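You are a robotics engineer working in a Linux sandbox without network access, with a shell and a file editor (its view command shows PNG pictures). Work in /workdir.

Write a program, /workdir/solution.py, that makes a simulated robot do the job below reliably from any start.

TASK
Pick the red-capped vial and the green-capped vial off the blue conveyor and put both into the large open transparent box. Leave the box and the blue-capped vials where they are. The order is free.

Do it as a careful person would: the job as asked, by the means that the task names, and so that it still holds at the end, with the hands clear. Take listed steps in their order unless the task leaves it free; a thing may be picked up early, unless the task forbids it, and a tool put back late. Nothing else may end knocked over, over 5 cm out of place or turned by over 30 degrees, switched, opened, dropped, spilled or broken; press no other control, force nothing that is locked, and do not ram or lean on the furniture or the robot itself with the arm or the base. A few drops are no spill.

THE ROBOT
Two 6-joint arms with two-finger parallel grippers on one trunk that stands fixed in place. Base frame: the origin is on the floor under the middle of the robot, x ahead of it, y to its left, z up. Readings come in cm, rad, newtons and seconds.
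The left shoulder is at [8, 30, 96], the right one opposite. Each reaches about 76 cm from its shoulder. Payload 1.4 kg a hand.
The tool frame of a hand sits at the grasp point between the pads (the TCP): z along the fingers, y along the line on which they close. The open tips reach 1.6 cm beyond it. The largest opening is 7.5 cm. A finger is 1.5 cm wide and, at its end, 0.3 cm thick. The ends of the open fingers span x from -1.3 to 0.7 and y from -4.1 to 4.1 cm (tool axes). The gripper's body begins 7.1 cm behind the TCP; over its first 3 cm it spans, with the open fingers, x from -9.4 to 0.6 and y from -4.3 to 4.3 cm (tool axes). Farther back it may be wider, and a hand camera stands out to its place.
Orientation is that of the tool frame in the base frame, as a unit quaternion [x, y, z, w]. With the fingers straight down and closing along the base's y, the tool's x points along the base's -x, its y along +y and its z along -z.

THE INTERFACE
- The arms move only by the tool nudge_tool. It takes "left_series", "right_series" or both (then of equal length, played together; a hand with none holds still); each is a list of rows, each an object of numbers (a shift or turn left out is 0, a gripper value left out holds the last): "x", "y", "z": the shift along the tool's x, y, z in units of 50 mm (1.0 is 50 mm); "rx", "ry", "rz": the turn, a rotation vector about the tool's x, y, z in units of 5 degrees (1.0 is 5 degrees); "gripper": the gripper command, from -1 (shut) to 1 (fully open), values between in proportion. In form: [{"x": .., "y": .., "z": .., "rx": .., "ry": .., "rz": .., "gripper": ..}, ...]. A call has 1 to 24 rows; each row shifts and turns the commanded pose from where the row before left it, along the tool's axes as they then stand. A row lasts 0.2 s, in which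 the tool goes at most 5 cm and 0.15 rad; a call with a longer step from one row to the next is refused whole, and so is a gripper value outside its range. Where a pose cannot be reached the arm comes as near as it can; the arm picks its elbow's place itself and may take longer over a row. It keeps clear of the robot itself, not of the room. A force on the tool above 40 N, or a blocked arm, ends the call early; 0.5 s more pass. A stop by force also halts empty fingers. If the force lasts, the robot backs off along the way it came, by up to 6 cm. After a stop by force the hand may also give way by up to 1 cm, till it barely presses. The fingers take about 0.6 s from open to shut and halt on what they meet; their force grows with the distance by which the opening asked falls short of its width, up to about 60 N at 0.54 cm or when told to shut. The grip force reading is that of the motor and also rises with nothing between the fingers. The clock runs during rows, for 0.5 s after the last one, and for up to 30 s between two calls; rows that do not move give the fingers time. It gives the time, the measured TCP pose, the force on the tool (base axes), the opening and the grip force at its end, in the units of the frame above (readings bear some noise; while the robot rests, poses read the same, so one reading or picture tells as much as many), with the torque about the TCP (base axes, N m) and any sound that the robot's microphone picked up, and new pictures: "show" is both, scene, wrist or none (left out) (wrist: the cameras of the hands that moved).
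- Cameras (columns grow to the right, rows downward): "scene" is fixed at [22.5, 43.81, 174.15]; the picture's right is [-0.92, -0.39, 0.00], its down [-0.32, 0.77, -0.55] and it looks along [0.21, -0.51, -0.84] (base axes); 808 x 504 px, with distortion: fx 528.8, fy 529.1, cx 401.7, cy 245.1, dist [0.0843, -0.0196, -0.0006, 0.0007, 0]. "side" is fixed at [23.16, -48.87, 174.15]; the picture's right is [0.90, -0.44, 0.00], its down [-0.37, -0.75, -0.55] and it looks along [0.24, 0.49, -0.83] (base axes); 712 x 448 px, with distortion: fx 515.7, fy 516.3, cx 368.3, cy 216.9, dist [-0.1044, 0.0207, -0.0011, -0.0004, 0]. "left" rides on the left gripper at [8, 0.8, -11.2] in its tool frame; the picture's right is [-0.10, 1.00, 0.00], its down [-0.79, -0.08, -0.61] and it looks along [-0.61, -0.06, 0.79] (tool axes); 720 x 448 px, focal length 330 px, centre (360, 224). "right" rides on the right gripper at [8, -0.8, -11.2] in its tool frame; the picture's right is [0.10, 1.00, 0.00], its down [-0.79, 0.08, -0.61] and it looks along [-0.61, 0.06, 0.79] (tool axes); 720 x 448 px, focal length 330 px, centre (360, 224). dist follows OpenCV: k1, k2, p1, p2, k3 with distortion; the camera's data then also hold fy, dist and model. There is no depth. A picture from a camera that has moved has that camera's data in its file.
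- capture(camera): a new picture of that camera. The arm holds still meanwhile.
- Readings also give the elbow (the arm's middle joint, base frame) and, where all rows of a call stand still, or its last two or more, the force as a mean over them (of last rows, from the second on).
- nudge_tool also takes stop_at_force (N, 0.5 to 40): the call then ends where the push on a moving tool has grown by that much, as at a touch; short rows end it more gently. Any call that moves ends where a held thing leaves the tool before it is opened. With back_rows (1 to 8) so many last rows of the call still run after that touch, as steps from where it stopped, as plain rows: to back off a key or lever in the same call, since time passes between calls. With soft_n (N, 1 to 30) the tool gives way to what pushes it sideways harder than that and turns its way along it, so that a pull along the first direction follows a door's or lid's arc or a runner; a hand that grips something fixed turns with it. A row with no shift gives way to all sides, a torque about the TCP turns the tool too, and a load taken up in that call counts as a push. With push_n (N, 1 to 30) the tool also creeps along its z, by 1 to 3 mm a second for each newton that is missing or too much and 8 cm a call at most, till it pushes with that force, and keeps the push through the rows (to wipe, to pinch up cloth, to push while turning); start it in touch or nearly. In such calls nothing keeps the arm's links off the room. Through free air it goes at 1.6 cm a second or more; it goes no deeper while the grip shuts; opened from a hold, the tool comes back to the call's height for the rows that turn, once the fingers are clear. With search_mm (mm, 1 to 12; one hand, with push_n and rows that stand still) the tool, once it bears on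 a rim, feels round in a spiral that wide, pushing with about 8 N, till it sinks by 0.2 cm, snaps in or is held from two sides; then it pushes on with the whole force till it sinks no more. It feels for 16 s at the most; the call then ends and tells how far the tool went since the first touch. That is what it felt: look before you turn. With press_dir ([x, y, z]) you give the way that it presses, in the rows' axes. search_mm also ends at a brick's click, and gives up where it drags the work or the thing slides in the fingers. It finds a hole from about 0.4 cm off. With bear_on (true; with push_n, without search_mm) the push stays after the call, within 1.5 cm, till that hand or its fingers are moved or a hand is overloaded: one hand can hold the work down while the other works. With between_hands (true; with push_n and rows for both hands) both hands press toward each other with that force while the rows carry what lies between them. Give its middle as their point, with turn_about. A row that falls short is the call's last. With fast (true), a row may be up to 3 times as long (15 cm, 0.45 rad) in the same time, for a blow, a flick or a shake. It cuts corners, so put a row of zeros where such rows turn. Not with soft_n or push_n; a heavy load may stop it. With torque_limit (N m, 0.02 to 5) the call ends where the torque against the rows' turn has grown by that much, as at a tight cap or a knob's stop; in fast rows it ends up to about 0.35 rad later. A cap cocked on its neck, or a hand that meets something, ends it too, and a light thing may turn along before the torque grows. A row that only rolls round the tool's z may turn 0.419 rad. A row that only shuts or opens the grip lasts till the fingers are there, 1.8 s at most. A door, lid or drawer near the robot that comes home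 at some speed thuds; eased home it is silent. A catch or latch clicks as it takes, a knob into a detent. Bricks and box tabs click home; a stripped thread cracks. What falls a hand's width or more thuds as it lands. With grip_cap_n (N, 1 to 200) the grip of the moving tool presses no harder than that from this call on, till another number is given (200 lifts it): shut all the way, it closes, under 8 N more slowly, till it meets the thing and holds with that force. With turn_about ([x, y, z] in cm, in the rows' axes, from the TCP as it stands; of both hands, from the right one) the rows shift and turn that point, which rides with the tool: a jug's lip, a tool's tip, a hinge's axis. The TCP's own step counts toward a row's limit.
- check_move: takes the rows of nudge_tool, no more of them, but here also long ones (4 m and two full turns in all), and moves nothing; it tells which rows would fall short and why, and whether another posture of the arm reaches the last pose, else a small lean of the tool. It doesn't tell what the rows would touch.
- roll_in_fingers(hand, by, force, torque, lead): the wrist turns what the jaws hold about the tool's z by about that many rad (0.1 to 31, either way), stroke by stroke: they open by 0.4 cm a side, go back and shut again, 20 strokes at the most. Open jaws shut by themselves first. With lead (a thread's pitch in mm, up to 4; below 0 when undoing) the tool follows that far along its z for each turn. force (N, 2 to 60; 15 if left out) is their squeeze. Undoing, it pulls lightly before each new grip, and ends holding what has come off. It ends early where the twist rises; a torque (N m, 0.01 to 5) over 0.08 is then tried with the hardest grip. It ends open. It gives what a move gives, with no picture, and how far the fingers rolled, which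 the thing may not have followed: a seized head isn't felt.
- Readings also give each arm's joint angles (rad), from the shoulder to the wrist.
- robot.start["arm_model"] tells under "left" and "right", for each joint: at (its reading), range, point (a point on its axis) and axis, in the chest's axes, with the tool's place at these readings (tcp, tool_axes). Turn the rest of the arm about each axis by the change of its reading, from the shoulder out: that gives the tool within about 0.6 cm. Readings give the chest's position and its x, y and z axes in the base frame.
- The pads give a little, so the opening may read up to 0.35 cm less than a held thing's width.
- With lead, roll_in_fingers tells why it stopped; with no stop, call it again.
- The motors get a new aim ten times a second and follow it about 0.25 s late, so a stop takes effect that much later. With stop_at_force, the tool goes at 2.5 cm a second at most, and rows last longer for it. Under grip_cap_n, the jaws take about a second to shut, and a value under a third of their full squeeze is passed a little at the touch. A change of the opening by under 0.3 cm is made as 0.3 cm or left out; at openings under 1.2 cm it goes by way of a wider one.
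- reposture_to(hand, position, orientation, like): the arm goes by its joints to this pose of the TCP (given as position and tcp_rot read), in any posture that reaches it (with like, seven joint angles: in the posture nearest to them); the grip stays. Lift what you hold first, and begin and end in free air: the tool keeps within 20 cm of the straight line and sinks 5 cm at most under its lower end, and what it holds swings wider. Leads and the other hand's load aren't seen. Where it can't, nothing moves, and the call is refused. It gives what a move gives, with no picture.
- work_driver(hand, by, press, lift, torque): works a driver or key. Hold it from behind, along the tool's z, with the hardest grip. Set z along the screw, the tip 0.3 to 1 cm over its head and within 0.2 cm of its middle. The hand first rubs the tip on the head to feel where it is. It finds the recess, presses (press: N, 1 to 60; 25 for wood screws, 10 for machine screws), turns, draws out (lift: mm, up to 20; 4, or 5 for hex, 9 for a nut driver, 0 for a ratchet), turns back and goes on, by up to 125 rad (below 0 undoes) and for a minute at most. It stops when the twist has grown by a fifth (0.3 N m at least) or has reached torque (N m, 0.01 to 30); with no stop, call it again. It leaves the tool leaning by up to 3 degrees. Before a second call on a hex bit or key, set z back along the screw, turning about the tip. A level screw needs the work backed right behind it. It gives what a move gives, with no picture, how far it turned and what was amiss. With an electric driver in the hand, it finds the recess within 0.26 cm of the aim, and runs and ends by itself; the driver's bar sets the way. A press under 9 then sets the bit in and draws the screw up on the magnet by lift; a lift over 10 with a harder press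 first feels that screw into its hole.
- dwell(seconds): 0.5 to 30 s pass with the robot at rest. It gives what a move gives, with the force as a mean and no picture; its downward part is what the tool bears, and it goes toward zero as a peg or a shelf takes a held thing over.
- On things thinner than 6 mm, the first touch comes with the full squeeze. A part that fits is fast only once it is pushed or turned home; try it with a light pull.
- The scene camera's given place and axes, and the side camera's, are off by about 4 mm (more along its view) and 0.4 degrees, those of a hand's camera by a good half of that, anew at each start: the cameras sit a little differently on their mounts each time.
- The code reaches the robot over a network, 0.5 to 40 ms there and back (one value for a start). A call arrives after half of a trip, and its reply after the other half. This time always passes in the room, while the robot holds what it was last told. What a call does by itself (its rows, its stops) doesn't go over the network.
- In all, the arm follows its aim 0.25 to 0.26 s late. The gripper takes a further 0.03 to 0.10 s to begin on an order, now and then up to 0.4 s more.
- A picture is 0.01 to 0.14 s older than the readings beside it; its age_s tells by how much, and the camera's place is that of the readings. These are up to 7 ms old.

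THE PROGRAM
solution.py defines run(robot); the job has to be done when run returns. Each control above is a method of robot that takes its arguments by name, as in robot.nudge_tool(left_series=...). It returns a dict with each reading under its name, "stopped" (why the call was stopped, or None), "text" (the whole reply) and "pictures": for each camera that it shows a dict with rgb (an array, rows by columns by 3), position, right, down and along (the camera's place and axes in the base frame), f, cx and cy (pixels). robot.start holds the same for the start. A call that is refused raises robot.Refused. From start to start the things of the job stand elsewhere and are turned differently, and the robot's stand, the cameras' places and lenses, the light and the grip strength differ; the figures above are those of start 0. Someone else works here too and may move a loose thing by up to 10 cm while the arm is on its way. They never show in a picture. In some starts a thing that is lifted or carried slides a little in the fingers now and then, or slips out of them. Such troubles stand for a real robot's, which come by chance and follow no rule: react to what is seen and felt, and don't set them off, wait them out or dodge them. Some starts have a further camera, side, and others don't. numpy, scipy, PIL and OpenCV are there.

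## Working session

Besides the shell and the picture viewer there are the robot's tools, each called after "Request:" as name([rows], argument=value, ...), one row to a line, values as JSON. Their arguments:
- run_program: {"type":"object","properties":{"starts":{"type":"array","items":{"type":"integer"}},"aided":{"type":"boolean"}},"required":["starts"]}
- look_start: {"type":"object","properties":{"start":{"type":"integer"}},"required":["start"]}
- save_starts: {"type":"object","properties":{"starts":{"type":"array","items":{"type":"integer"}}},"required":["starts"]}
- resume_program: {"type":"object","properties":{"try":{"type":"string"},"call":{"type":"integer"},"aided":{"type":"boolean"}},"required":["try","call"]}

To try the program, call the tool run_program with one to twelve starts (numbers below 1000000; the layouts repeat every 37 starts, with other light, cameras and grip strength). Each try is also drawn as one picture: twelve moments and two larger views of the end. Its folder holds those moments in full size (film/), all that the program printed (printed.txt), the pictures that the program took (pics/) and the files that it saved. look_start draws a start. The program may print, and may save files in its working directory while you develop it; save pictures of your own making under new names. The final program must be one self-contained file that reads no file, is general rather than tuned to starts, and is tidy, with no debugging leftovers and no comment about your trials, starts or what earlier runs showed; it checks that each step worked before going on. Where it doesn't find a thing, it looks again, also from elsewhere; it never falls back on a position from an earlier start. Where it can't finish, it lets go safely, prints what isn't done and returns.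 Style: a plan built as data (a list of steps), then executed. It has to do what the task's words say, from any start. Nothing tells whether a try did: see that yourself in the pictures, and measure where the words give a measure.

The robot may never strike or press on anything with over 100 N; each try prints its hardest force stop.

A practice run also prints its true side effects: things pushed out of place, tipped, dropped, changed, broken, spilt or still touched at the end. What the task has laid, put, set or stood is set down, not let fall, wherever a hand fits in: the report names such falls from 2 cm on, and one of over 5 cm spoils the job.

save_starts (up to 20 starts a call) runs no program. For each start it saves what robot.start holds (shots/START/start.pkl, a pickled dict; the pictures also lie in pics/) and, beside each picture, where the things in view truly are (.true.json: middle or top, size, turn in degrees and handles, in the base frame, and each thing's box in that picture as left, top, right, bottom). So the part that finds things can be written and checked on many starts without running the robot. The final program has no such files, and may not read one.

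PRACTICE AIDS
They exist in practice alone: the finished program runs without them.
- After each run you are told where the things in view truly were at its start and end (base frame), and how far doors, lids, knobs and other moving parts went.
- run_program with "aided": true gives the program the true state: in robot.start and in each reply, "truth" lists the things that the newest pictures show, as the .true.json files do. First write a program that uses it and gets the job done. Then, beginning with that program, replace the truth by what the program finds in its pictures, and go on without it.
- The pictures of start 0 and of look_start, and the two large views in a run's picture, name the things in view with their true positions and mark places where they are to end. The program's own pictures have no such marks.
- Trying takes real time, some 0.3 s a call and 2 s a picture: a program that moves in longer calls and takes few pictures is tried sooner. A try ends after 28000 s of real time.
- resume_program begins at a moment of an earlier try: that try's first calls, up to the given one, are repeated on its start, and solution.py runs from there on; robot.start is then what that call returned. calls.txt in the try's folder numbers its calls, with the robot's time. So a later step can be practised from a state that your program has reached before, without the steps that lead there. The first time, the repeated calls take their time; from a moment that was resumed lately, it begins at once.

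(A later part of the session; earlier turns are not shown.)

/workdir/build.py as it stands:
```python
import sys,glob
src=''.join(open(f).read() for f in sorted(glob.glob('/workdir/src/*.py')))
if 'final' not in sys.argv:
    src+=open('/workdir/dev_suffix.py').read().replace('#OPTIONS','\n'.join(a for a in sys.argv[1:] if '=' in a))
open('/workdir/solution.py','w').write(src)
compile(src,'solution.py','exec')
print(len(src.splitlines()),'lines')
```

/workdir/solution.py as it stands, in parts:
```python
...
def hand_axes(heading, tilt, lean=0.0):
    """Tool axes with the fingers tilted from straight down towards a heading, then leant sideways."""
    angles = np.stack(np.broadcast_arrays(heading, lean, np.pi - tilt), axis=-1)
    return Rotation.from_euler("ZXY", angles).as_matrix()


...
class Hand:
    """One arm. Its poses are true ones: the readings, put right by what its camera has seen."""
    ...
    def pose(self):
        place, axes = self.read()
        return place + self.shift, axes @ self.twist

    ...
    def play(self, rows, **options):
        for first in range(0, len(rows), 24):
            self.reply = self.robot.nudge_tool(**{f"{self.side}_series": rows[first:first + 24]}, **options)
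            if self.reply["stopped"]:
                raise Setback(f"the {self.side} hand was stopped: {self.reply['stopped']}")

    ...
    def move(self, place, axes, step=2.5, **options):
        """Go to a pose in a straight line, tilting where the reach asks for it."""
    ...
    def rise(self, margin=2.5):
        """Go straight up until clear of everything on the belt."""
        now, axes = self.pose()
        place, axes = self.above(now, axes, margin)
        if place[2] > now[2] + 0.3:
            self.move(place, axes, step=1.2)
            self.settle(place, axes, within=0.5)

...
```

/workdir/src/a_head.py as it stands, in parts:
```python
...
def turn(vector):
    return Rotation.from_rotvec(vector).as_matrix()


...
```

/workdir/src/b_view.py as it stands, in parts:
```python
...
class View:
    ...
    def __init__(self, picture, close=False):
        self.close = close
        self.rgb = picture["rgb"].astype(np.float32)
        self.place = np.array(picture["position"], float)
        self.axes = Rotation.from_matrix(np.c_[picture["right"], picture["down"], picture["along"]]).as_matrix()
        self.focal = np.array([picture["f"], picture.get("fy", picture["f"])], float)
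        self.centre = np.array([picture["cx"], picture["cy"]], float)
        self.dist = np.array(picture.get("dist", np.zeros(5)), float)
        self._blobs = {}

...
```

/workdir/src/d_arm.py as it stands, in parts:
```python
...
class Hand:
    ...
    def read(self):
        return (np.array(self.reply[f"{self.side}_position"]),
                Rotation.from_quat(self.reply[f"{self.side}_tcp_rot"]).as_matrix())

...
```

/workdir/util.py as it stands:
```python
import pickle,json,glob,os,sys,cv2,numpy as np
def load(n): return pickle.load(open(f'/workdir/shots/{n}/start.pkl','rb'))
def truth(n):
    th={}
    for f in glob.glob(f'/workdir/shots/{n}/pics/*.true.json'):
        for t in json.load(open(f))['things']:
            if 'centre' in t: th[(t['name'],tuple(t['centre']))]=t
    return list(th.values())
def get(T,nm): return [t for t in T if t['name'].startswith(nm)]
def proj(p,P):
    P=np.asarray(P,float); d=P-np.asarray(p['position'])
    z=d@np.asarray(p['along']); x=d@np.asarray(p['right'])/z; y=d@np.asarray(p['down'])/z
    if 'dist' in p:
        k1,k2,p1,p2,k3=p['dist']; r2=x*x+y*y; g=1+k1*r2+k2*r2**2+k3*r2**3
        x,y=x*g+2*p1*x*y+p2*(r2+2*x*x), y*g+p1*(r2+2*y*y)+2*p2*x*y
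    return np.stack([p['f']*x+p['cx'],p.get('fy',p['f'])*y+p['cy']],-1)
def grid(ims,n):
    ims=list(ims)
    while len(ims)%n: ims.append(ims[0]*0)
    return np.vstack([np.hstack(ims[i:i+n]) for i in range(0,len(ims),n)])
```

```bash
cd /workdir; cat runs/004_start0/printed.txt | sed 's/np.float32//g' | cut -c1-200
```

```text
SURVEY #0
   box True [53.26 -5.29] 135.4 scores [(0.64), (1.0)] d [0.56 0.01] 0.4 3.2s
   vial red [52.42  8.34 93.01]  seen 2/2 true [51.9, 8.3, 91.4] tilt 0 d [0.52 0.04]
   vial green [ 62.08 -16.16  92.99]  seen 2/2 true [61.5, -16.3, 91.2] tilt 0 d [0.58 0.14]
ORDER [('right', 'green'), ('left', 'red')] 4.2s
APPROACH #2 right green
   look #9 r at [ 51.05 -19.01 100.93] n=22 shift [0.42 0.01 0.07] twist [-1.   -1.47  2.1 ] sd [0.06 0.06 0.07] w 7.51 F [-5.3, -0.9, -1.7] 0.6s
   box True [53.27 -5.28] 135.8 scores [(0.62), (0.26), (0.98)] d [0.57 0.02] 0.8 0.3s
   vial red [52.43  8.34 93.01]  seen 3/3 true [51.9, 8.3, 91.4] tilt 0 d [0.53 0.04]
   vial green [ 62.05 -16.15  93.01]  seen 3/3 true [61.5, -16.3, 91.2] tilt 0 d [0.55 0.15]
   look #14 r at [ 61.67 -16.34  98.8 ] n=18 shift [ 0.43 -0.17  0.03] twist [-0.87 -1.23  1.91] sd [0.05 0.06 0.06] w 3.80 F [-3.5, -1.8, -1.0] 0.5s
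   box True [53.27 -5.27] 135.1 scores [(0.84), (0.5), (0.25)] d [0.57 0.03] 0.1 0.1s
   vial red [52.43  8.34 93.01]  seen 2/3 true [51.9, 8.3, 91.4] tilt 0 d [0.53 0.04]
   vial green [ 62.18 -16.12  92.95]  seen 3/3 true [61.5, -16.3, 91.2] tilt 0 d [0.68 0.18]
  stance [ 61.72 -16.23  92.85] h14 t36 l0 o3.8 room 1.20 c 0.00
DESCEND #14 right green
   look #22 r at [ 61.7  -16.19  97.47] n=15 shift [ 0.41 -0.14  0.01] twist [-0.88 -1.21  1.83] sd [0.05 0.05 0.05] w 3.80 F [-2.6, -0.9, -2.1] 0.5s
   vial green [ 62.24 -16.12  92.92]  seen 1/1 true [61.5, -16.3, 91.2] tilt 0 d [0.74 0.18]
   look #27 r at [ 61.7  -16.27  96.1 ] n=10 shift [ 0.37 -0.15  0.04] twist [-0.95 -1.11  1.84] sd [0.05 0.05 0.05] w 3.80 F [4.4, 0.7, -0.2] 0.4s
   vial green [ 62.33 -16.12  92.92]  seen 1/1 true [61.5, -16.3, 91.2] tilt 0 d [0.83 0.18]
   look #34 r at [ 61.9  -16.2   94.38] n=8 shift [ 0.39 -0.17  0.09] twist [-1.01 -1.17  1.83] sd [0.05 0.05 0.05] w 3.80 F [2.9, 1.0, 1.1] 0.6s
   vial green [ 62.46 -16.11  92.88]  seen 1/1 true [61.5, -16.3, 91.2] tilt 0 d [0.96 0.19]
   look #37 r at [ 62.02 -16.21  92.73] n=7 shift [ 0.39 -0.23  0.09] twist [-0.88 -1.15  1.84] sd [0.05 0.07 0.05] w 3.80 F [-0.3, -0.6, 1.1] 0.3s
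   vial green [ 62.6  -16.01  92.9 ]  seen 1/1 true [61.5, -16.3, 91.2] tilt 0 d [1.1  0.29]
   look #40 r at [ 62.16 -16.11  92.83] n=7 shift [ 0.4  -0.26  0.12] twist [-0.8  -1.13  1.82] sd [0.05 0.06 0.05] w 3.80 F [-0.7, -1.2, 0.6] 0.3s
   vial green [ 62.65 -16.02  92.9 ]  seen 1/1 true [61.5, -16.3, 91.2] tilt 0 d [1.15 0.28]
GRIP #40 right green
LIFT #41 right green
   look #43 r at [ 62.23 -16.12  93.86] n=7 shift [ 0.42 -0.32  0.1 ] twist [-0.89 -1.15  1.9 ] sd [0.05 0.08 0.06] w 1.39 F [-8.5, -2.6, -2.3] 0.5s
   hold [-0.35  0.    0.36] [-0.59 -0.   -0.81] foot [ 62.71 -16.    90.25] [90.6, 94.0] 2 gf 14.1
   look #46 r at [ 62.26 -16.   100.03] n=20 shift [ 0.41 -0.17  0.06] twist [-0.97 -1.01  1.74] sd [0.06 0.06 0.05] w 1.39 F [1.8, 0.6, 0.0] 0.5s
   hold [-0.34  0.    0.38] [-0.59 -0.   -0.81] foot [ 62.96 -15.82  96.44] [96.7, 100.2] 4 gf 14.4
CARRY #46 right green
   look #49 r at [ 55.58  -6.45 100.45] n=28 shift [ 0.37 -0.14 -0.01] twist [-0.65 -1.01  1.68] sd [0.04 0.05 0.05] w 1.39 F [4.7, 2.1, -0.1] 0.5s
   hold [-0.33  0.    0.38] [-0.59 -0.   -0.81] foot [56.06 -6.23 96.82] [97.2, 100.6] 2 gf 14.2
   look #52 r at [ 55.58  -6.44 100.45] n=28 shift [ 0.37 -0.13 -0.02] twist [-0.65 -1.03  1.68] sd [0.03 0.04 0.03] w 1.39 F [3.9, 2.7, 0.2] 0.5s
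   box True [53.26 -5.29] 135.4 scores [(0.57), (0.74), (0.5)] d [0.56 0.01] 0.4 0.3s
   vial red [52.51  8.42 92.95]  seen 2/3 true [51.9, 8.3, 91.4] tilt 0 d [0.61 0.12]
LOWER #52 right green
   look #55 r at [55.22 -6.41 98.49] n=25 shift [ 0.33 -0.03 -0.03] twist [-0.67 -1.05  1.56] sd [0.03 0.05 0.04] w 1.39 F [5.7, 2.6, 1.1] 0.4s
   hold [-0.35  0.    0.36] [-0.59 -0.   -0.81] foot [55.68 -6.18 94.88] [95.3, 98.7] 2 gf 14.9
   look #60 r at [55.21 -6.42 96.54] n=21 shift [ 0.26  0.08 -0.05] twist [-0.81 -1.04  1.49] sd [0.04 0.05 0.04] w 1.39 F [1.0, 1.1, -0.9] 0.3s
   hold [-0.35  0.    0.36] [-0.59 -0.   -0.81] foot [55.64 -6.19 92.94] [93.3, 96.8] 2 gf 14.8
   look #63 r at [55.32 -6.69 94.95] n=18 shift [0.22 0.06 0.  ] twist [-0.74 -1.07  1.54] sd [0.03 0.05 0.04] w 1.39 F [0.8, -0.2, -1.7] 0.4s
   hold [-0.34  0.    0.37] [-0.59 -0.   -0.81] foot [55.77 -6.46 91.33] [91.7, 95.1] 2 gf 13.7
   look #68 r at [55.3  -6.7  93.49] n=18 shift [ 0.29 -0.07  0.04] twist [-0.62 -1.09  1.62] sd [0.04 0.06 0.04] w 1.39 F [1.1, 0.4, 0.8] 0.5s
   hold [-0.36  0.    0.35] [-0.59 -0.   -0.81] foot [55.75 -6.47 89.9 ] [90.2, 93.7] 2 gf 14.3
  stance [55.3  -6.56 93.44] h28 t36 l0 o2.8 room 2.15 c -0.20
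RELEASE #70 right green
   look #80 r at [ 45.08 -11.37 101.12] n=11 shift [0.49 0.07 0.19] twist [-0.75 -0.67  1.72] sd [0.13 0.11 0.16] w 2.81 F [6.3, 2.6, 2.5] 0.3s
   box True [53.3  -5.31] 135.2 scores [(0.62), (0.56), (0.93)] d [ 0.6  -0.01] 0.2 0.2s
   vial red [52.53  8.39 93.  ]  seen 2/3 true [51.9, 8.3, 91.4] tilt 0 d [0.63 0.09]
   vial green [55.31 -6.48 93.42]  seen 3/3 true [54.5, -6.6, 91.6] tilt 0 d [0.81 0.12]
APPROACH #80 left red
   look #88 l at [ 42.54  14.1  100.46] n=12 shift [ 0.7   0.64 -0.24] twist [-0.33  1.95  0.46] sd [0.17 0.12 0.22] w 7.51 F [-4.5, 1.1, -1.6] 0.6s
   box True [53.34 -5.27] 134.7 scores [(0.15), (0.93), (0.46)] d [0.64 0.03] -0.3 0.2s
   vial red [52.45  8.37 93.01]  seen 2/3 true [51.9, 8.3, 91.4] tilt 0 d [0.55 0.07]
   vial green [55.07 -6.51 93.32]  seen 1/3 true [54.5, -6.6, 91.6] tilt 0 d [0.57 0.09]
   look #93 l at [52.14  8.44 99.13] n=20 shift [ 0.56  0.53 -0.53] twist [-0.97  2.23  0.5 ] sd [0.06 0.03 0.05] w 3.80 F [-4.0, 2.6, -1.6] 0.4s
   box True [53.35 -5.22] 135.0 scores [(0.14), (0.88), (0.93)] d [0.65 0.08] -0.0 0.2s
   vial red [52.57  8.35 92.96]  seen 3/3 true [51.9, 8.3, 91.4] tilt 0 d [0.67 0.05]
   vial green [55.14 -6.47 93.32]  seen 2/3 true [54.5, -6.6, 91.6] tilt 0 d [0.64 0.13]
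  stance [52.18  8.5  92.88] h-25 t28 l0 o3.8 room 1.50 c 0.00
DESCEND #93 left red
   look #103 l at [52.1   8.33 97.47] n=15 shift [ 0.51  0.34 -0.52] twist [-0.88  2.22  0.65] sd [0.05 0.03 0.04] w 3.80 F [-5.0, 0.9, -1.4] 0.6s
   vial red [52.64  8.33 92.92]  seen 1/1 true [51.9, 8.3, 91.4] tilt 0 d [0.74 0.03]
   look #106 l at [52.23  8.36 95.88] n=15 shift [ 0.47  0.29 -0.53] twist [-0.78  2.26  0.69] sd [0.05 0.03 0.04] w 3.80 F [1.9, -1.7, 1.9] 0.3s
   vial red [52.7   8.31 92.91]  seen 1/1 true [51.9, 8.3, 91.4] tilt 0 d [0.8  0.01]
   settle #115 left [-0.15 -0.03 -0.24]
   look #116 l at [52.47  8.43 94.74] n=13 shift [ 0.48  0.3  -0.5 ] twist [-0.88  2.31  0.64] sd [0.05 0.03 0.04] w 3.80 F [-5.3, 2.2, -1.0] 0.4s
   vial red [52.72  8.25 92.91]  seen 1/1 true [51.9, 8.3, 91.4] tilt 0 d [ 0.82 -0.05]
   settle #123 left [-0.02  0.01  0.16]
   look #124 l at [52.32  8.43 92.71] n=10 shift [ 0.45  0.35 -0.46] twist [-0.99  2.73  0.75] sd [0.05 0.03 0.03] w 3.80 F [2.6, -1.5, -0.1] 0.6s
   vial red [52.84  8.18 92.93]  seen 1/1 true [51.9, 8.3, 91.4] tilt 0 d [ 0.94 -0.12]
   look #128 l at [52.55  8.26 92.98] n=9 shift [ 0.45  0.35 -0.51] twist [-0.98  2.69  0.56] sd [0.05 0.03 0.04] w 3.80 F [5.0, -2.6, 0.4] 0.4s
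   vial red [52.8   8.17 92.92]  seen 1/1 true [51.9, 8.3, 91.4] tilt 0 d [ 0.9  -0.13]
GRIP #128 left red
LIFT #129 left red
   look #131 l at [52.59  8.35 94.09] n=12 shift [ 0.43  0.34 -0.54] twist [-1.02  2.51  0.67] sd [0.05 0.03 0.03] w 1.45 F [-2.3, -0.6, -2.1] 0.4s
   hold [-0.12  0.    0.34] [-0.48 -0.   -0.88] foot [52.84  8.24 90.33] [90.7, 94.5] 0 gf 15.9
   look #134 l at [ 52.62   8.33 100.86] n=19 shift [ 0.47  0.35 -0.56] twist [-1.    2.32  0.6 ] sd [0.05 0.03 0.05] w 1.45 F [-3.8, 1.6, -0.5] 0.3s
   hold [-0.12  0.    0.34] [-0.48 -0.   -0.88] foot [52.89  8.21 97.1 ] [97.5, 101.3] 0 gf 15.0
CARRY #134 left red
   look #136 l at [ 51.68  -1.5  100.19] n=28 shift [ 0.64  0.7  -0.74] twist [-1.14  2.5   0.53] sd [0.06 0.03 0.05] w 1.45 F [-5.6, 4.9, -2.1] 0.7s
   hold [-0.07  0.    0.43] [-0.48 -0.   -0.88] foot [52.13 -1.83 96.36] [96.8, 100.7] 4 gf 15.8
   look #139 l at [ 51.69  -1.5  100.18] n=26 shift [ 0.65  0.7  -0.75] twist [-1.14  2.49  0.53] sd [0.04 0.02 0.03] w 1.45 F [-5.0, 4.0, -2.1] 0.5s
   box True [53.21 -5.33] 135.0 scores [(0.39), (0.93), (0.5)] d [ 0.51 -0.03] -0.0 0.3s
   vial green [55.11 -6.5  93.33]  seen 2/3 true [54.5, -6.6, 91.6] tilt 0 d [0.61 0.1 ]
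LOWER #139 left red
   settle #141 left [ 0.01 -0.1   0.82]
   look #142 l at [50.5  -2.54 97.81] n=22 shift [ 0.65  0.75 -0.8 ] twist [-1.03  2.55  0.57] sd [0.06 0.03 0.04] w 1.45 F [7.0, -3.8, 2.3] 0.4s
   hold [-0.09  0.    0.39] [-0.48 -0.   -0.88] foot [50.75 -2.73 93.99] [94.5, 98.3] 1 gf 15.4
   settle #145 left [-0.08  0.04 -1.07]
   look #146 l at [50.62 -2.74 98.04] n=22 shift [ 0.67  0.77 -0.75] twist [-1.19  2.5   0.66] sd [0.06 0.03 0.04] w 1.45 F [-6.0, 4.6, -2.5] 0.5s
   hold [-0.09  0.    0.39] [-0.48 -0.   -0.88] foot [50.9  -2.93 94.21] [94.7, 98.6] 1 gf 14.8
   settle #155 left [-0.06 -0.03  0.14]
   look #156 l at [50.54 -2.81 95.06] n=18 shift [ 0.65  0.68 -0.68] twist [-1.14  2.63  0.75] sd [0.07 0.03 0.05] w 1.45 F [-2.7, 3.0, -1.1] 0.6s
   hold [-0.08  0.    0.41] [-0.48 -0.   -0.88] foot [50.74 -2.97 91.21] [91.7, 95.5] 0 gf 15.8
   look #163 l at [50.54 -2.77 93.61] n=16 shift [ 0.62  0.65 -0.63] twist [-1.18  2.82  0.83] sd [0.07 0.03 0.04] w 1.45 F [3.8, -1.8, 1.5] 0.6s
   hold [-0.09  0.    0.39] [-0.48 -0.   -0.88] foot [50.75 -2.91 89.79] [90.2, 94.0] 0 gf 15.1
  stance [50.53 -2.7  93.67] h-37 t29 l0 o2.8 room 1.67 c -0.17
RELEASE #163 left red
   look #173 l at [ 41.31   4.09 100.57] n=24 shift [ 0.63  0.6  -0.4 ] twist [-1.12  2.28  0.63] sd [0.06 0.04 0.06] w 2.75 F [4.9, -3.7, 2.5] 0.4s
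   box True [53.3  -5.28] 135.2 scores [(0.43), (0.95), (0.39)] d [0.6  0.02] 0.2 0.2s
   vial red [50.45 -2.69 93.33]  seen 2/3 true [49.8, -2.7, 91.8] tilt 0 d [0.65 0.01]
   vial green [55.13 -6.49 93.33]  seen 2/3 true [54.5, -6.6, 91.6] tilt 0 d [0.63 0.11]
WITHDRAW #173
VERIFY #174
SURVEY #174
   box True [53.26 -5.3 ] 135.4 scores [(0.64), (0.95)] d [0.56 0.  ] 0.4 0.1s
   vial red [50.4  -2.73 93.32]  seen 2/2 true [49.8, -2.7, 91.8] tilt 0 d [ 0.6  -0.03]
   vial green [55.11 -6.55 93.34]  seen 2/2 true [54.5, -6.6, 91.6] tilt 0 d [0.61 0.05]
Both vials are in the box.
```

View /workdir/runs/004_start0/film.png

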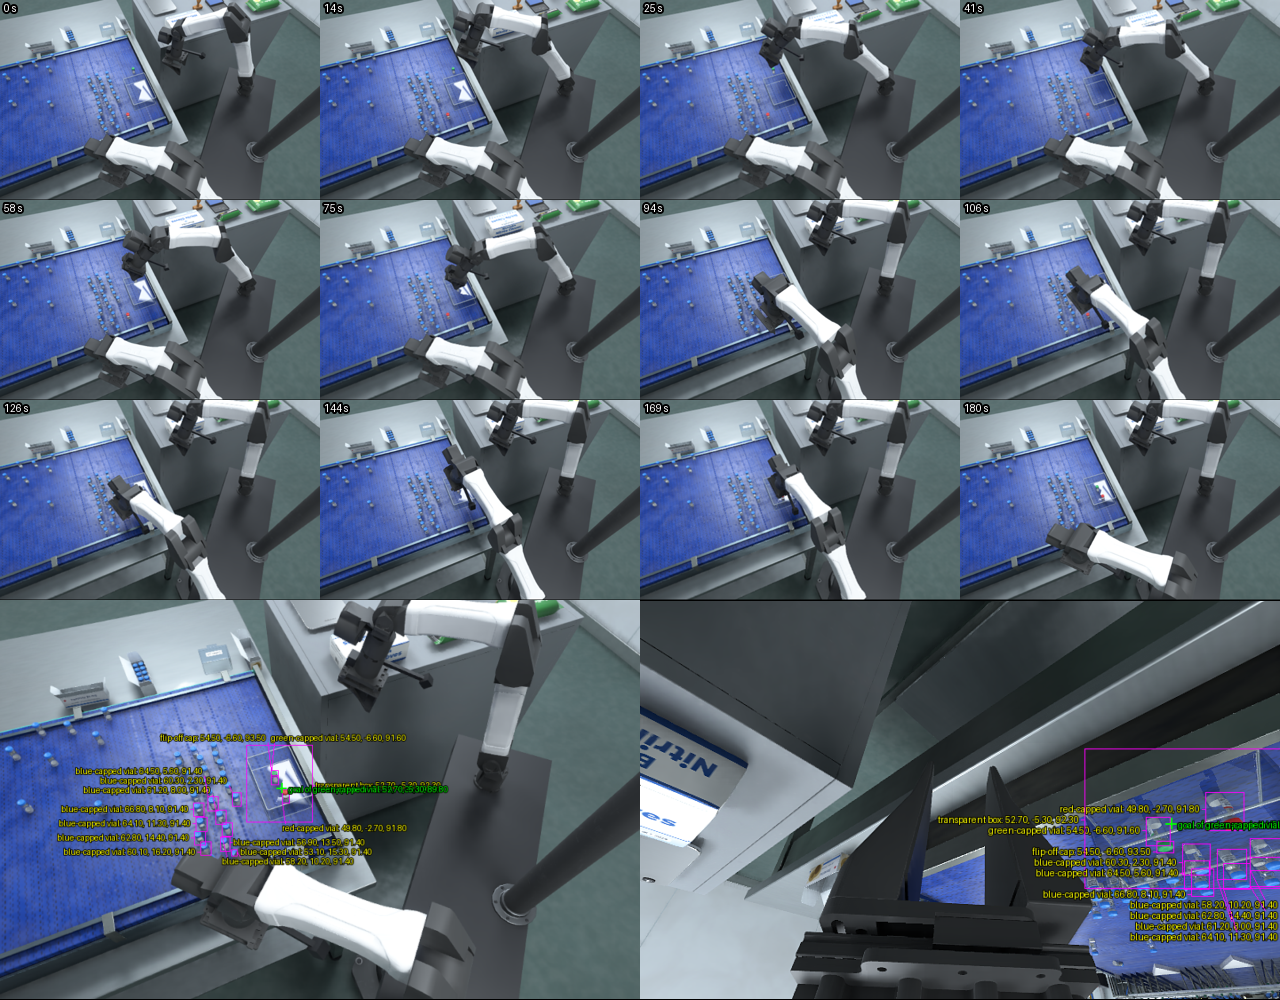

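```bash
cd /workdir; cat kin.py; cat > lg.py <<'EOF'
from util import *
exec(''.join(open(f).read() for f in sorted(glob.glob('/workdir/src/*.py'))))
np.set_printoptions(linewidth=220,suppress=True,precision=2)
def getlog(run):
    d=glob.glob(f'/workdir/runs/{int(run):03d}_*')[0]
    return pickle.load(open(d+'/log.pkl','rb'))
def pic(p): return dict(p,rgb=cv2.imdecode(p['rgb'],1))
def calls(L): return [e for e in L if e[0]!='state']
def commanded(L,side):
    C=calls(L); p=np.array(C[0][2][side+'_position']); R=Rotation.from_quat(C[0][2][side+'_tcp_rot']).as_matrix()
    for i,(name,kw,rep) in enumerate(C):
        if side+'_series' in kw:
            for r in kw[side+'_series']:
                p=p+R@np.array([r.get(k,0) for k in 'xyz'])*5; R=R@turn(np.radians([5*r.get(k,0) for k in ('rx','ry','rz')]))
            yield i,kw,rep,p,R
EOF
cat > a1.py <<'EOF'
from lg import *
L=getlog(sys.argv[1]); side=sys.argv[2]
pp=None;pm=None
for i,kw,rep,p,R in commanded(L,side):
    m=np.array(rep[side+'_position']); M=Rotation.from_quat(rep[side+'_tcp_rot']).as_matrix()
    if pp is not None: print(i,len(kw[side+'_series']),'dcmd',p-pp,'dmeas',m-pm,'err',m-p,np.degrees(Rotation.from_matrix(M@R.T).as_rotvec()).round(1),'dq',(np.array(rep[side+'_joint angles'])-q)*1000)
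    pp,pm=p,m; q=np.array(rep[side+'_joint angles'])
EOF
python a1.py 4 left
```

```text
import numpy as np
from scipy.spatial.transform import Rotation as Rot
from scipy.optimize import least_squares
class Arm:
    def __init__(s,start,side):
        m=start['arm_model'][side]; s.idx=[0,1,3,4,5,6]
        s.at=np.array(m['at'])[s.idx]; s.rng=np.array(m['range'])[s.idx]
        C=np.array(start['chest position'])
        s.pt=np.array(m['point'])[s.idx]+C; s.ax=np.array(m['axis'])[s.idx]; s.ax/=np.linalg.norm(s.ax,axis=1)[:,None]
        s.tcp=np.array(m['tcp'])+C; s.R0=Rot.from_matrix(np.array(m['tool_axes']).T).as_matrix()
    def fk(s,q):
        R=np.eye(3);t=np.zeros(3);P=[];A=[]
        for i in range(6):
            P.append(R@s.pt[i]+t);A.append(R@s.ax[i])
            Ri=Rot.from_rotvec(s.ax[i]*(q[i]-s.at[i])).as_matrix()
            t=R@(s.pt[i]-Ri@s.pt[i])+t; R=R@Ri
        return R@s.tcp+t,R@s.R0,np.array(P),np.array(A)
    def ik(s,p,R,q0=None,margin=0.0):
        q=np.array(s.at if q0 is None else q0,float)
        for it in range(80):
            p1,R1,P,A=s.fk(q)
            e=np.r_[(p-p1)/20,Rot.from_matrix(R@R1.T).as_rotvec()]
            if np.linalg.norm(e)<1e-4: return q,True
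            J=np.vstack([np.cross(A,p1-P).T/20,A.T])
            dq=np.linalg.solve(J.T@J+1e-4*np.eye(6),J.T@e)
            dq*=min(1,.4/np.abs(dq).max())
            q=np.clip(q+dq,s.rng[:,0]+margin,s.rng[:,1]-margin)
        return q,False
def orient(az,tilt,roll=0):
    az,tilt=np.radians([az,tilt])
    h=np.array([np.cos(az),np.sin(az),0]);up=np.array([0,0,1.])
    z=h*np.sin(tilt)-up*np.cos(tilt); y=np.cross(up,h); x=np.cross(y,z)
    return np.c_[x,y,z]@Rot.from_euler('z',roll,degrees=True).as_matrix()
84 7 dcmd [  1.85 -16.46   1.74] dmeas [  1.49 -16.3    1.98] err [-0.36  0.13  0.1 ] [-0.1  0.   0.4] dq [ 426.   21.    0. -126. -103.   -7.   12.]
85 1 dcmd [ 0.33 -0.17 -0.25] dmeas [ 0.52 -0.16 -0.22] err [-0.17  0.14  0.12] [-0.2  0.1  0.4] dq [  0.  26.   0. -28.   3.  -2. -10.]
88 1 dcmd [0. 0. 0.] dmeas [0.   0.   0.01] err [-0.17  0.14  0.13] [-0.2  0.1  0.4] dq [0. 0. 0. 0. 0. 0. 0.]
89 2 dcmd [0. 0. 0.] dmeas [0.08 0.02 0.03] err [-0.09  0.16  0.16] [-0.2 -0.1  0.3] dq [-2.  0.  0.  0. -2.  0. -4.]
90 5 dcmd [ 9.53 -5.66 -1.32] dmeas [ 9.67 -5.54 -1.06] err [0.05 0.29 0.42] [ 0.2  0.  -0.2] dq [  19.  167.    0. -167. -307.    4.   17.]
93 1 dcmd [0. 0. 0.] dmeas [-0.01 -0.03 -0.01] err [0.04 0.26 0.41] [ 0.2  0.  -0.2] dq [ 0.  2.  0. -2.  0.  0.  0.]
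94 2 dcmd [ 0.05  0.05 -1.65] dmeas [ 0.2  -0.08 -2.77] err [ 0.19  0.12 -0.71] [0.9 0.8 0. ] dq [  -1.   -3.    0.  115. -103.   -6.   11.]
95 3 dcmd [-0.17  0.16  1.12] dmeas [-0.21  0.02  1.05] err [ 0.15 -0.01 -0.77] [ 0.8  0.5 -0. ] dq [ -2. -32.   0.  16.  -7.  -8.  -4.]
96 1 dcmd [0.05 0.12 0.07] dmeas [-0.09  0.07  0.41] err [ 0.01 -0.06 -0.43] [0.6 0.4 0. ] dq [ -2.   0.   0. -16.  19.   0.   0.]
97 1 dcmd [ 0.15  0.04 -0.34] dmeas [ 0.15 -0.02  0.02] err [ 0.01 -0.13 -0.07] [0.3 0.  0.1] dq [ 0.  0.  0.  0. -7. -2.  0.]
98 1 dcmd [-0.    0.07 -0.36] dmeas [ 0.05  0.08 -0.2 ] err [ 0.07 -0.11  0.09] [-0.1 -0.2  0.2] dq [-3.  0.  0.  5. -5. -4.  0.]
99 1 dcmd [-0.06 -0.01 -0.16] dmeas [-0.1  -0.01 -0.01] err [ 0.02 -0.11  0.24] [-0.1 -0.4  0.1] dq [ 1.  2.  0. -3.  7.  2. -5.]
100 1 dcmd [ 0.04 -0.   -0.15] dmeas [ 0.02  0.04 -0.02] err [-0.   -0.07  0.36] [-0.2 -0.5 -0.1] dq [0. 2. 0. 0. 0. 0. 0.]
101 1 dcmd [ 0.02 -0.04 -0.13] dmeas [ 0.01 -0.01  0.  ] err [-0.02 -0.04  0.49] [-0.2 -0.7 -0.2] dq [0. 0. 0. 0. 0. 0. 0.]
102 1 dcmd [ 0.01 -0.03 -0.13] dmeas [-0.02 -0.01 -0.15] err [-0.05 -0.02  0.47] [-0.4 -0.4 -0.3] dq [ 0.  3.  0. -2.  2.  0.  4.]
103 1 dcmd [0. 0. 0.] dmeas [0. 0. 0.] err [-0.05 -0.02  0.47] [-0.4 -0.4 -0.3] dq [0. 0. 0. 0. 0. 0. 0.]
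104 2 dcmd [ 0.14  0.15 -1.43] dmeas [ 0.14 -0.01 -1.42] err [-0.05 -0.18  0.48] [-0.2 -0.3 -0.3] dq [  0.   0.   0.  54. -52.   5.   1.]
105 1 dcmd [ 0.01  0.15 -0.01] dmeas [ 0.03  0.1  -0.11] err [-0.04 -0.23  0.38] [-0.  -0.  -0.3] dq [-1.  0.  0.  6. -4. -1. -1.]
106 1 dcmd [0. 0. 0.] dmeas [ 0.   -0.01 -0.05] err [-0.04 -0.24  0.33] [-0.  -0.  -0.3] dq [ 0.  2.  0.  0. -2.  0.  0.]
107 2 dcmd [ 0.08  0.09 -1.45] dmeas [ 0.    0.15 -2.14] err [-0.12 -0.18 -0.36] [ 0.3  0.6 -0.2] dq [ -2.  -2.   0.  87. -80.   0.   0.]
108 2 dcmd [ 0.07 -0.06  0.69] dmeas [ 0.11 -0.07  0.42] err [-0.08 -0.2  -0.63] [ 0.3  0.7 -0.2] dq [  0.  -2.   0. -12.   5.   0.   0.]
109 1 dcmd [-0.03  0.01  0.27] dmeas [-0.04  0.03  0.  ] err [-0.09 -0.18 -0.91] [ 0.4  0.9 -0.3] dq [-2.  0.  0.  0.  4.  0.  0.]
110 1 dcmd [ 0.01 -0.02  0.27] dmeas [ 0.06 -0.01  0.39] err [-0.03 -0.18 -0.79] [ 0.5  1.  -0.3] dq [  2.  -1.   0. -14.  10.   0.   0.]
111 1 dcmd [-0.05 -0.01 -0.12] dmeas [ 0.   -0.04  0.11] err [ 0.01 -0.21 -0.56] [ 0.2  0.5 -0.3] dq [  0. -11.   0.  19. -17.   0.   0.]
112 1 dcmd [-0.05  0.03 -0.23] dmeas [-0.21  0.08 -0.05] err [-0.15 -0.16 -0.38] [ 0.3  0.5 -0.3] dq [ 0.  0.  0. -4. 12.  0.  0.]
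113 1 dcmd [ 0.16 -0.05 -0.18] dmeas [0.05 0.   0.  ] err [-0.26 -0.11 -0.2 ] [ 0.2  0.5 -0.4] dq [ 0.  0.  0.  0. -3.  0.  0.]
114 1 dcmd [ 0.11 -0.05 -0.18] dmeas [ 0.01 -0.02  0.  ] err [-0.36 -0.08 -0.02] [ 0.1  0.4 -0.4] dq [0. 0. 0. 0. 0. 0. 0.]
115 1 dcmd [ 0.1  -0.03 -0.18] dmeas [0.25 0.   0.06] err [-0.21 -0.05  0.21] [ 0.1 -0.1 -0.2] dq [-2.  4.  0. -5. -4.  5.  1.]
116 1 dcmd [0. 0. 0.] dmeas [ 0.   -0.06  0.04] err [-0.21 -0.11  0.25] [ 0.  -0.2 -0.3] dq [ 2.  0.  0. -3.  0.  0.  0.]
117 2 dcmd [-0.14 -0.04 -1.91] dmeas [ 0.24 -0.06 -1.34] err [ 0.17 -0.13  0.83] [-0.1 -0.9 -0.1] dq [  0.   7.   0.  47. -54.   0.  -1.]
118 2 dcmd [-0.39  0.02 -0.57] dmeas [-0.44  0.03 -0.96] err [ 0.12 -0.12  0.44] [ 0.  -0.7 -0. ] dq [  0.   3.   0.  26. -12.  -7.   1.]
119 1 dcmd [ 0.07 -0.01  0.39] dmeas [-0.1   0.06  0.02] err [-0.05 -0.06  0.07] [ 0.3 -0.1  0.1] dq [ 0. -2.  0. -2.  7.  0.  0.]
120 1 dcmd [ 0.16 -0.07  0.37] dmeas [ 0.14 -0.02  0.16] err [-0.07 -0.01 -0.14] [0.3 0.2 0.1] dq [ 0.  0.  0. -3. -2.  0.  0.]
121 1 dcmd [ 0.02 -0.05  0.21] dmeas [ 0.05 -0.16 -0.01] err [-0.04 -0.12 -0.35] [ 0.2  0.3 -0. ] dq [ 2.  0.  0.  1. -9. -2. -3.]
122 1 dcmd [-0.03  0.11  0.22] dmeas [0.05 0.08 0.03] err [ 0.03 -0.15 -0.54] [ 0.   0.4 -0.1] dq [-4.  0.  0.  0.  2. -2.  0.]
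123 1 dcmd [-0.08  0.03  0.19] dmeas [-0.06  0.02  0.03] err [ 0.05 -0.17 -0.69] [-0.   0.5 -0.2] dq [2. 0. 0. 0. 2. 2. 0.]
124 1 dcmd [0. 0. 0.] dmeas [0. 0. 0.] err [ 0.05 -0.17 -0.69] [-0.   0.5 -0.2] dq [0. 0. 0. 0. 0. 0. 0.]
125 1 dcmd [ 0.13 -0.11  0.15] dmeas [-0.04 -0.09  0.03] err [-0.12 -0.15 -0.81] [ 0.2  0.9 -0.4] dq [ 2. -1.  0.  0.  1.  2.  2.]
126 1 dcmd [ 0.17 -0.02  0.12] dmeas [0.1  0.09 0.  ] err [-0.19 -0.04 -0.93] [ 0.2  1.2 -0.2] dq [-4.  1.  0.  0. -3. -2.  3.]
127 1 dcmd [ 0.07 -0.11  0.12] dmeas [ 0.05 -0.14  0.11] err [-0.21 -0.08 -0.93] [ 0.3  1.3 -0.1] dq [ 4. -3.  0.  0. -3.  2. -2.]
128 1 dcmd [0. 0. 0.] dmeas [ 0.12 -0.03  0.18] err [-0.09 -0.11 -0.75] [ 0.   0.7 -0.2] dq [ 0. -2.  0.  0. -7.  0.  0.]
129 4 dcmd [0. 0. 0.] dmeas [0.01 0.05 0.01] err [-0.08 -0.06 -0.74] [ 0.2  0.7 -0.1] dq [ 0. -2.  0.  0.  1.  3.  0.]
130 3 dcmd [-0.01  0.    1.2 ] dmeas [0.05 0.07 1.1 ] err [-0.01  0.01 -0.84] [0.2 0.8 0. ] dq [ -2.   0.   0. -43.  44.   0.   0.]
131 1 dcmd [0. 0. 0.] dmeas [ 0.   -0.02  0.03] err [-0.01 -0.01 -0.81] [0.2 0.7 0. ] dq [0. 0. 0. 0. 0. 0. 0.]
132 6 dcmd [-0.08  0.02  6.47] dmeas [-0.2  0.   7.4] err [-0.14 -0.03  0.12] [-0.3 -0.4 -0. ] dq [   2.   23.    0. -327.  283.    0.    0.]
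133 2 dcmd [ 0.19  0.   -0.93] dmeas [ 0.23 -0.05 -0.58] err [-0.1  -0.09  0.47] [-0.3 -0.7 -0. ] dq [ -2.  28.   0. -28.  15.   0.   0.]
134 1 dcmd [0. 0. 0.] dmeas [-0.04  0.02 -0.03] err [-0.14 -0.07  0.44] [-0.3 -0.7 -0. ] dq [0. 0. 0. 2. 0. 0. 0.]
135 5 dcmd [ -1.25 -10.21  -0.33] dmeas [ -1.11 -10.18  -0.51] err [-0.   -0.04  0.26] [-0.3 -0.6  0.5] dq [ 173.  176.    0. -263.   18.  -19.  -20.]
136 1 dcmd [0. 0. 0.] dmeas [0.   0.   0.02] err [-0.   -0.04  0.28] [-0.3 -0.6  0.5] dq [0. 0. 0. 0. 0. 0. 0.]
139 1 dcmd [0. 0. 0.] dmeas [0. 0. 0.] err [-0.   -0.04  0.28] [-0.3 -0.6  0.5] dq [0. 0. 0. 0. 0. 0. 0.]
140 3 dcmd [-1.19 -1.18 -1.51] dmeas [-1.04 -1.26 -1.8 ] err [ 0.15 -0.13 -0.01] [-0.2 -0.1 -0. ] dq [ 28.  63.   0. -61.  50.   2.   5.]
141 1 dcmd [-0.13  0.06  0.29] dmeas [-0.14  0.17 -0.54] err [ 0.14 -0.02 -0.84] [ 0.4  0.6 -0.2] dq [  1. -21.   0.  55. -26.   9.   5.]
142 1 dcmd [0. 0. 0.] dmeas [-0.01  0.    0.02] err [ 0.13 -0.02 -0.82] [ 0.4  0.6 -0.2] dq [ 0.  0.  0.  2.  0. -2. -2.]
143 2 dcmd [ 0.03 -0.16 -0.99] dmeas [-0.06 -0.13 -0.62] err [ 0.04  0.01 -0.45] [ 0.2  0.5 -0.3] dq [ 4.  9.  0.  7. -7.  2.  7.]
144 1 dcmd [ 0.08 -0.03 -0.37] dmeas [ 0.03  0.06 -0.8 ] err [-0.02  0.1  -0.88] [ 0.6  0.8 -0.1] dq [  0.   0.   0.  25. -14.   7.   4.]
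145 1 dcmd [ 0.05 -0.08  0.43] dmeas [ 0.13 -0.13  1.5 ] err [0.07 0.05 0.19] [ 0.1 -0.1  0.1] dq [  0.  -2.   0. -46.  21.  -2.   0.]
146 1 dcmd [0. 0. 0.] dmeas [ 0.   -0.02  0.1 ] err [0.07 0.03 0.29] [ 0.  -0.2  0.1] dq [ 0.  0.  0. -3.  2.  0.  0.]
147 3 dcmd [-0.1   0.05 -2.91] dmeas [-0.1   0.06 -4.13] err [ 0.07  0.04 -0.93] [0.9 0.9 0. ] dq [  -2.  -10.    0.  174. -119.   -7.   -4.]
148 3 dcmd [-0.01  0.01  1.22] dmeas [-0.05 -0.07  0.93] err [ 0.03 -0.03 -1.22] [ 1.1  1.2 -0. ] dq [  2. -23.   0.   7.  -3.   0.   2.]
149 1 dcmd [0.05 0.06 0.29] dmeas [ 0.12 -0.02  0.78] err [ 0.1  -0.12 -0.74] [ 0.6  0.6 -0.1] dq [ -2. -12.   0.   0.  -5.   0.   0.]
150 1 dcmd [-0.06  0.07 -0.49] dmeas [0.05 0.14 0.09] err [ 0.2  -0.05 -0.16] [0.1 0.1 0.1] dq [-2.  0.  0. -5.  5.  0. -2.]
151 2 dcmd [-0.11 -0.06 -0.58] dmeas [-0.22 -0.07 -0.43] err [ 0.09 -0.05 -0.01] [0.  0.1 0. ] dq [4. 1. 0. 9. 0. 2. 2.]
152 1 dcmd [ 0.11  0.01 -0.15] dmeas [ 0.01  0.03 -0.01] err [-0.01 -0.03  0.13] [ 0.   0.1 -0. ] dq [ 0.  0.  0.  1.  0. -2. -2.]
153 1 dcmd [ 0.1  -0.02 -0.14] dmeas [ 0.05 -0.05  0.02] err [-0.06 -0.06  0.29] [-0.1 -0.1 -0.1] dq [ 0.  0.  0. -1. -2.  0.  0.]
154 1 dcmd [ 0.05  0.03 -0.16] dmeas [0.06 0.03 0.02] err [-0.04 -0.05  0.46] [-0.1 -0.1 -0.2] dq [ -2.   6.   0. -11.   5.   0.   0.]
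155 1 dcmd [-0.01 -0.   -0.18] dmeas [ 0.05  0.03 -0.32] err [ 0.02 -0.02  0.32] [-0.1 -0.1 -0.1] dq [ 0.  1.  0. 11. -8.  0.  0.]
156 1 dcmd [0. 0. 0.] dmeas [-0.03 -0.06  0.  ] err [-0.01 -0.08  0.32] [-0.2 -0.2 -0.2] dq [0. 0. 0. 0. 0. 0. 0.]
157 2 dcmd [-0.02  0.12 -1.41] dmeas [ 0.   0.  -1.8] err [ 0.   -0.2  -0.07] [ 0.   0.2 -0.1] dq [  0. -13.   0.  94. -75.   2.   5.]
158 1 dcmd [-0.01  0.12  0.39] dmeas [0.04 0.07 0.03] err [ 0.06 -0.25 -0.43] [-0.   0.3 -0.1] dq [ -2. -11.   0.  21. -18.   0.  -1.]
159 1 dcmd [-0.05  0.05  0.36] dmeas [-0.16  0.   -0.03] err [-0.05 -0.3  -0.81] [ 0.1  0.5 -0.1] dq [ 4. -2.  0.  3.  2.  0.  0.]
160 1 dcmd [0.1  0.05 0.39] dmeas [0.05 0.15 0.7 ] err [-0.1 -0.2 -0.5] [ 0.1  0.6 -0.1] dq [ -4.  -1.   0. -24.  23.   0.   0.]
161 1 dcmd [ 0.06 -0.1  -0.31] dmeas [ 0.   -0.04 -0.03] err [-0.16 -0.14 -0.22] [0.2 0.6 0. ] dq [0. 0. 0. 0. 0. 0. 0.]
162 1 dcmd [ 0.06 -0.06 -0.28] dmeas [ 0.07 -0.16 -0.28] err [-0.15 -0.24 -0.22] [ 0.2  0.4 -0. ] dq [  4.   0.   0.  12. -18.   1.  -2.]
163 1 dcmd [0. 0. 0.] dmeas [ 0.03  0.05 -0.09] err [-0.12 -0.19 -0.31] [0.2 0.5 0.1] dq [-2.  1.  0.  2.  0.  0.  2.]
164 2 dcmd [0. 0. 0.] dmeas [-0.02 -0.01  0.  ] err [-0.14 -0.2  -0.31] [0.2 0.5 0.1] dq [0. 0. 0. 2. 0. 0. 0.]
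165 2 dcmd [0.01 0.01 1.5 ] dmeas [0.1  0.05 2.47] err [-0.05 -0.16  0.66] [-0.5 -0.4  0.1] dq [ -2.   0.   0. -95.  72.   0.  -2.]
166 2 dcmd [-0.09 -0.03 -0.97] dmeas [ 0.02  0.06 -0.96] err [ 0.06 -0.07  0.67] [-0.5 -0.3  0.2] dq [ 0. 21.  0. -5.  7.  0.  0.]
167 2 dcmd [-0.09 -0.11  1.49] dmeas [-0.14 -0.12  1.36] err [ 0.01 -0.08  0.54] [-0.5 -0.3  0.1] dq [  2.  19.   0. -91.  68.   0.   0.]
168 3 dcmd [ 0.02 -0.02  2.72] dmeas [ 0.   -0.01  2.05] err [-0.01 -0.07 -0.13] [0.1 0.1 0.1] dq [  2.   0.   0. -75.  49.   4.   0.]
169 2 dcmd [-0.    0.01  0.67] dmeas [0.02 0.03 0.39] err [ 0.01 -0.05 -0.4 ] [0.2 0.2 0.2] dq [  0. -10.   0.   6.  -4.  -2.   0.]
170 5 dcmd [-9.41  7.    1.68] dmeas [-9.2   6.92  1.42] err [ 0.22 -0.13 -0.66] [ 0.5  0.6 -0.3] dq [  -4. -197.    0.  211.  319.   -5.    0.]
173 1 dcmd [0. 0. 0.] dmeas [-0.02 -0.01  0.  ] err [ 0.2  -0.14 -0.66] [ 0.5  0.6 -0.3] dq [2. 0. 0. 0. 0. 0. 0.]
174 11 dcmd [-1.61 25.85 -0.15] dmeas [-1.61 25.69  0.1 ] err [ 0.2  -0.3  -0.41] [ 0.4  0.4 -0.1] dq [-632. -496.    0.  703. -211.    3.   12.]
```

```bash
cd /workdir; cat > exp1.py <<'EOF'

def _run(robot):
    h=Hand(robot,'left')
    h.rise()
    P=np.array([62.,33.,104.]); A=hand_axes(0.05,np.radians(50))
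    h.move(P,A)
    def ramp(dz,n,stills=2):
        place,axes=h.pose(); d=axes.T@np.array(dz,float)/5/n
        h.play([dict(x=d[0],y=d[1],z=d[2])]*n)
        for i in range(stills): h.play([{'x':0.0}])
    ramp([0,0,0],1,3)
    robot.dwell(seconds=5); ramp([0,0,0],1,0)
    for n in (2,4,8,16,24):
        for dz in (-2,-2,-2,2,2,2): ramp([0,0,dz],n)
    robot.dwell(seconds=8); ramp([0,0,0],1,0)
    for k in range(12): ramp([0,0,-0.25],1,0)
    for k in range(12): ramp([0,0,0.25],1,0)
    ramp([0,0,-6],24); ramp([0,0,6],24); ramp([0,0,-6],12); ramp([0,0,6],12)
EOF
python build.py; cat exp1.py >> solution.py
```

```text
1189 lines
```

Request:
run_program(starts=[0], aided=true)

```text
start 0: the program ran to its end; ended at 187 s after 136 calls; force stops 0; side effects: none; picture: runs/005_start0/film.png
truly, at the start (base frame, cm): red-capped vial middle [51.9, 8.3, 91.4], turned -114.0 degrees; transparent box top [52.7, -5.3, 89.8], turned 135.0 degrees; green-capped vial middle [61.5, -16.3, 91.2], turned 45.0 degrees; blue-capped vial middle [53.1, 15.3, 91.4], turned -10.0 degrees; blue-capped vial middle [57.3, 18.1, 91.4], turned -109.0 degrees; blue-capped vial middle [56.9, 13.5, 91.4], turned 130.0 degrees; blue-capped vial middle [60.1, 16.2, 91.4], turned -13.0 degrees; flip-off cap middle [61.5, -16.3, 93.1], turned 45.0 degrees; blue-capped vial middle [58.2, 10.2, 91.4], turned 64.0 degrees; blue-capped vial middle [62.8, 14.4, 91.4], turned 179.0 degrees; transparent box middle [52.7, -5.3, 92.3], turned 135.0 degrees; blue-capped vial middle [61.2, 8.0, 91.4], turned -64.0 degrees; blue-capped vial middle [64.1, 11.3, 91.4], turned -147.0 degrees; blue-capped vial middle [60.3, 2.3, 91.4], turned -149.0 degrees; blue-capped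 vial middle [64.5, 5.6, 91.4], turned 78.0 degrees; blue-capped vial middle [66.8, 8.1, 91.4], turned -127.0 degrees
truly, at the end (base frame, cm): red-capped vial middle [51.9, 8.3, 91.4], turned -114.0 degrees; transparent box top [52.7, -5.3, 89.8], turned 135.0 degrees; green-capped vial middle [61.5, -16.3, 91.2], turned 45.0 degrees; blue-capped vial middle [57.3, 18.1, 91.4], turned -109.0 degrees; blue-capped vial middle [60.1, 16.2, 91.4], turned -13.0 degrees; blue-capped vial middle [62.8, 14.4, 91.4], turned 179.0 degrees; blue-capped vial middle [53.1, 15.3, 91.4], turned -10.0 degrees; blue-capped vial middle [56.9, 13.5, 91.4], turned 130.0 degrees; blue-capped vial middle [64.1, 11.3, 91.4], turned -147.0 degrees; blue-capped vial middle [58.2, 10.2, 91.4], turned 64.0 degrees; flip-off cap middle [61.5, -16.3, 93.1], turned 45.0 degrees; blue-capped vial middle [61.2, 8.0, 91.4], turned -64.0 degrees; blue-capped vial middle [66.8, 8.1, 91.4], turned -127.0 degrees; transparent box middle [52.7, -5.3, 92.3], turned 135.0 degrees; blue-capped vial middle [64.5, 5.6, 91.4], turned 78.0 degrees; blue-capped vial middle [69.1, 5.8, 91.4], turned -118.0 degrees
```

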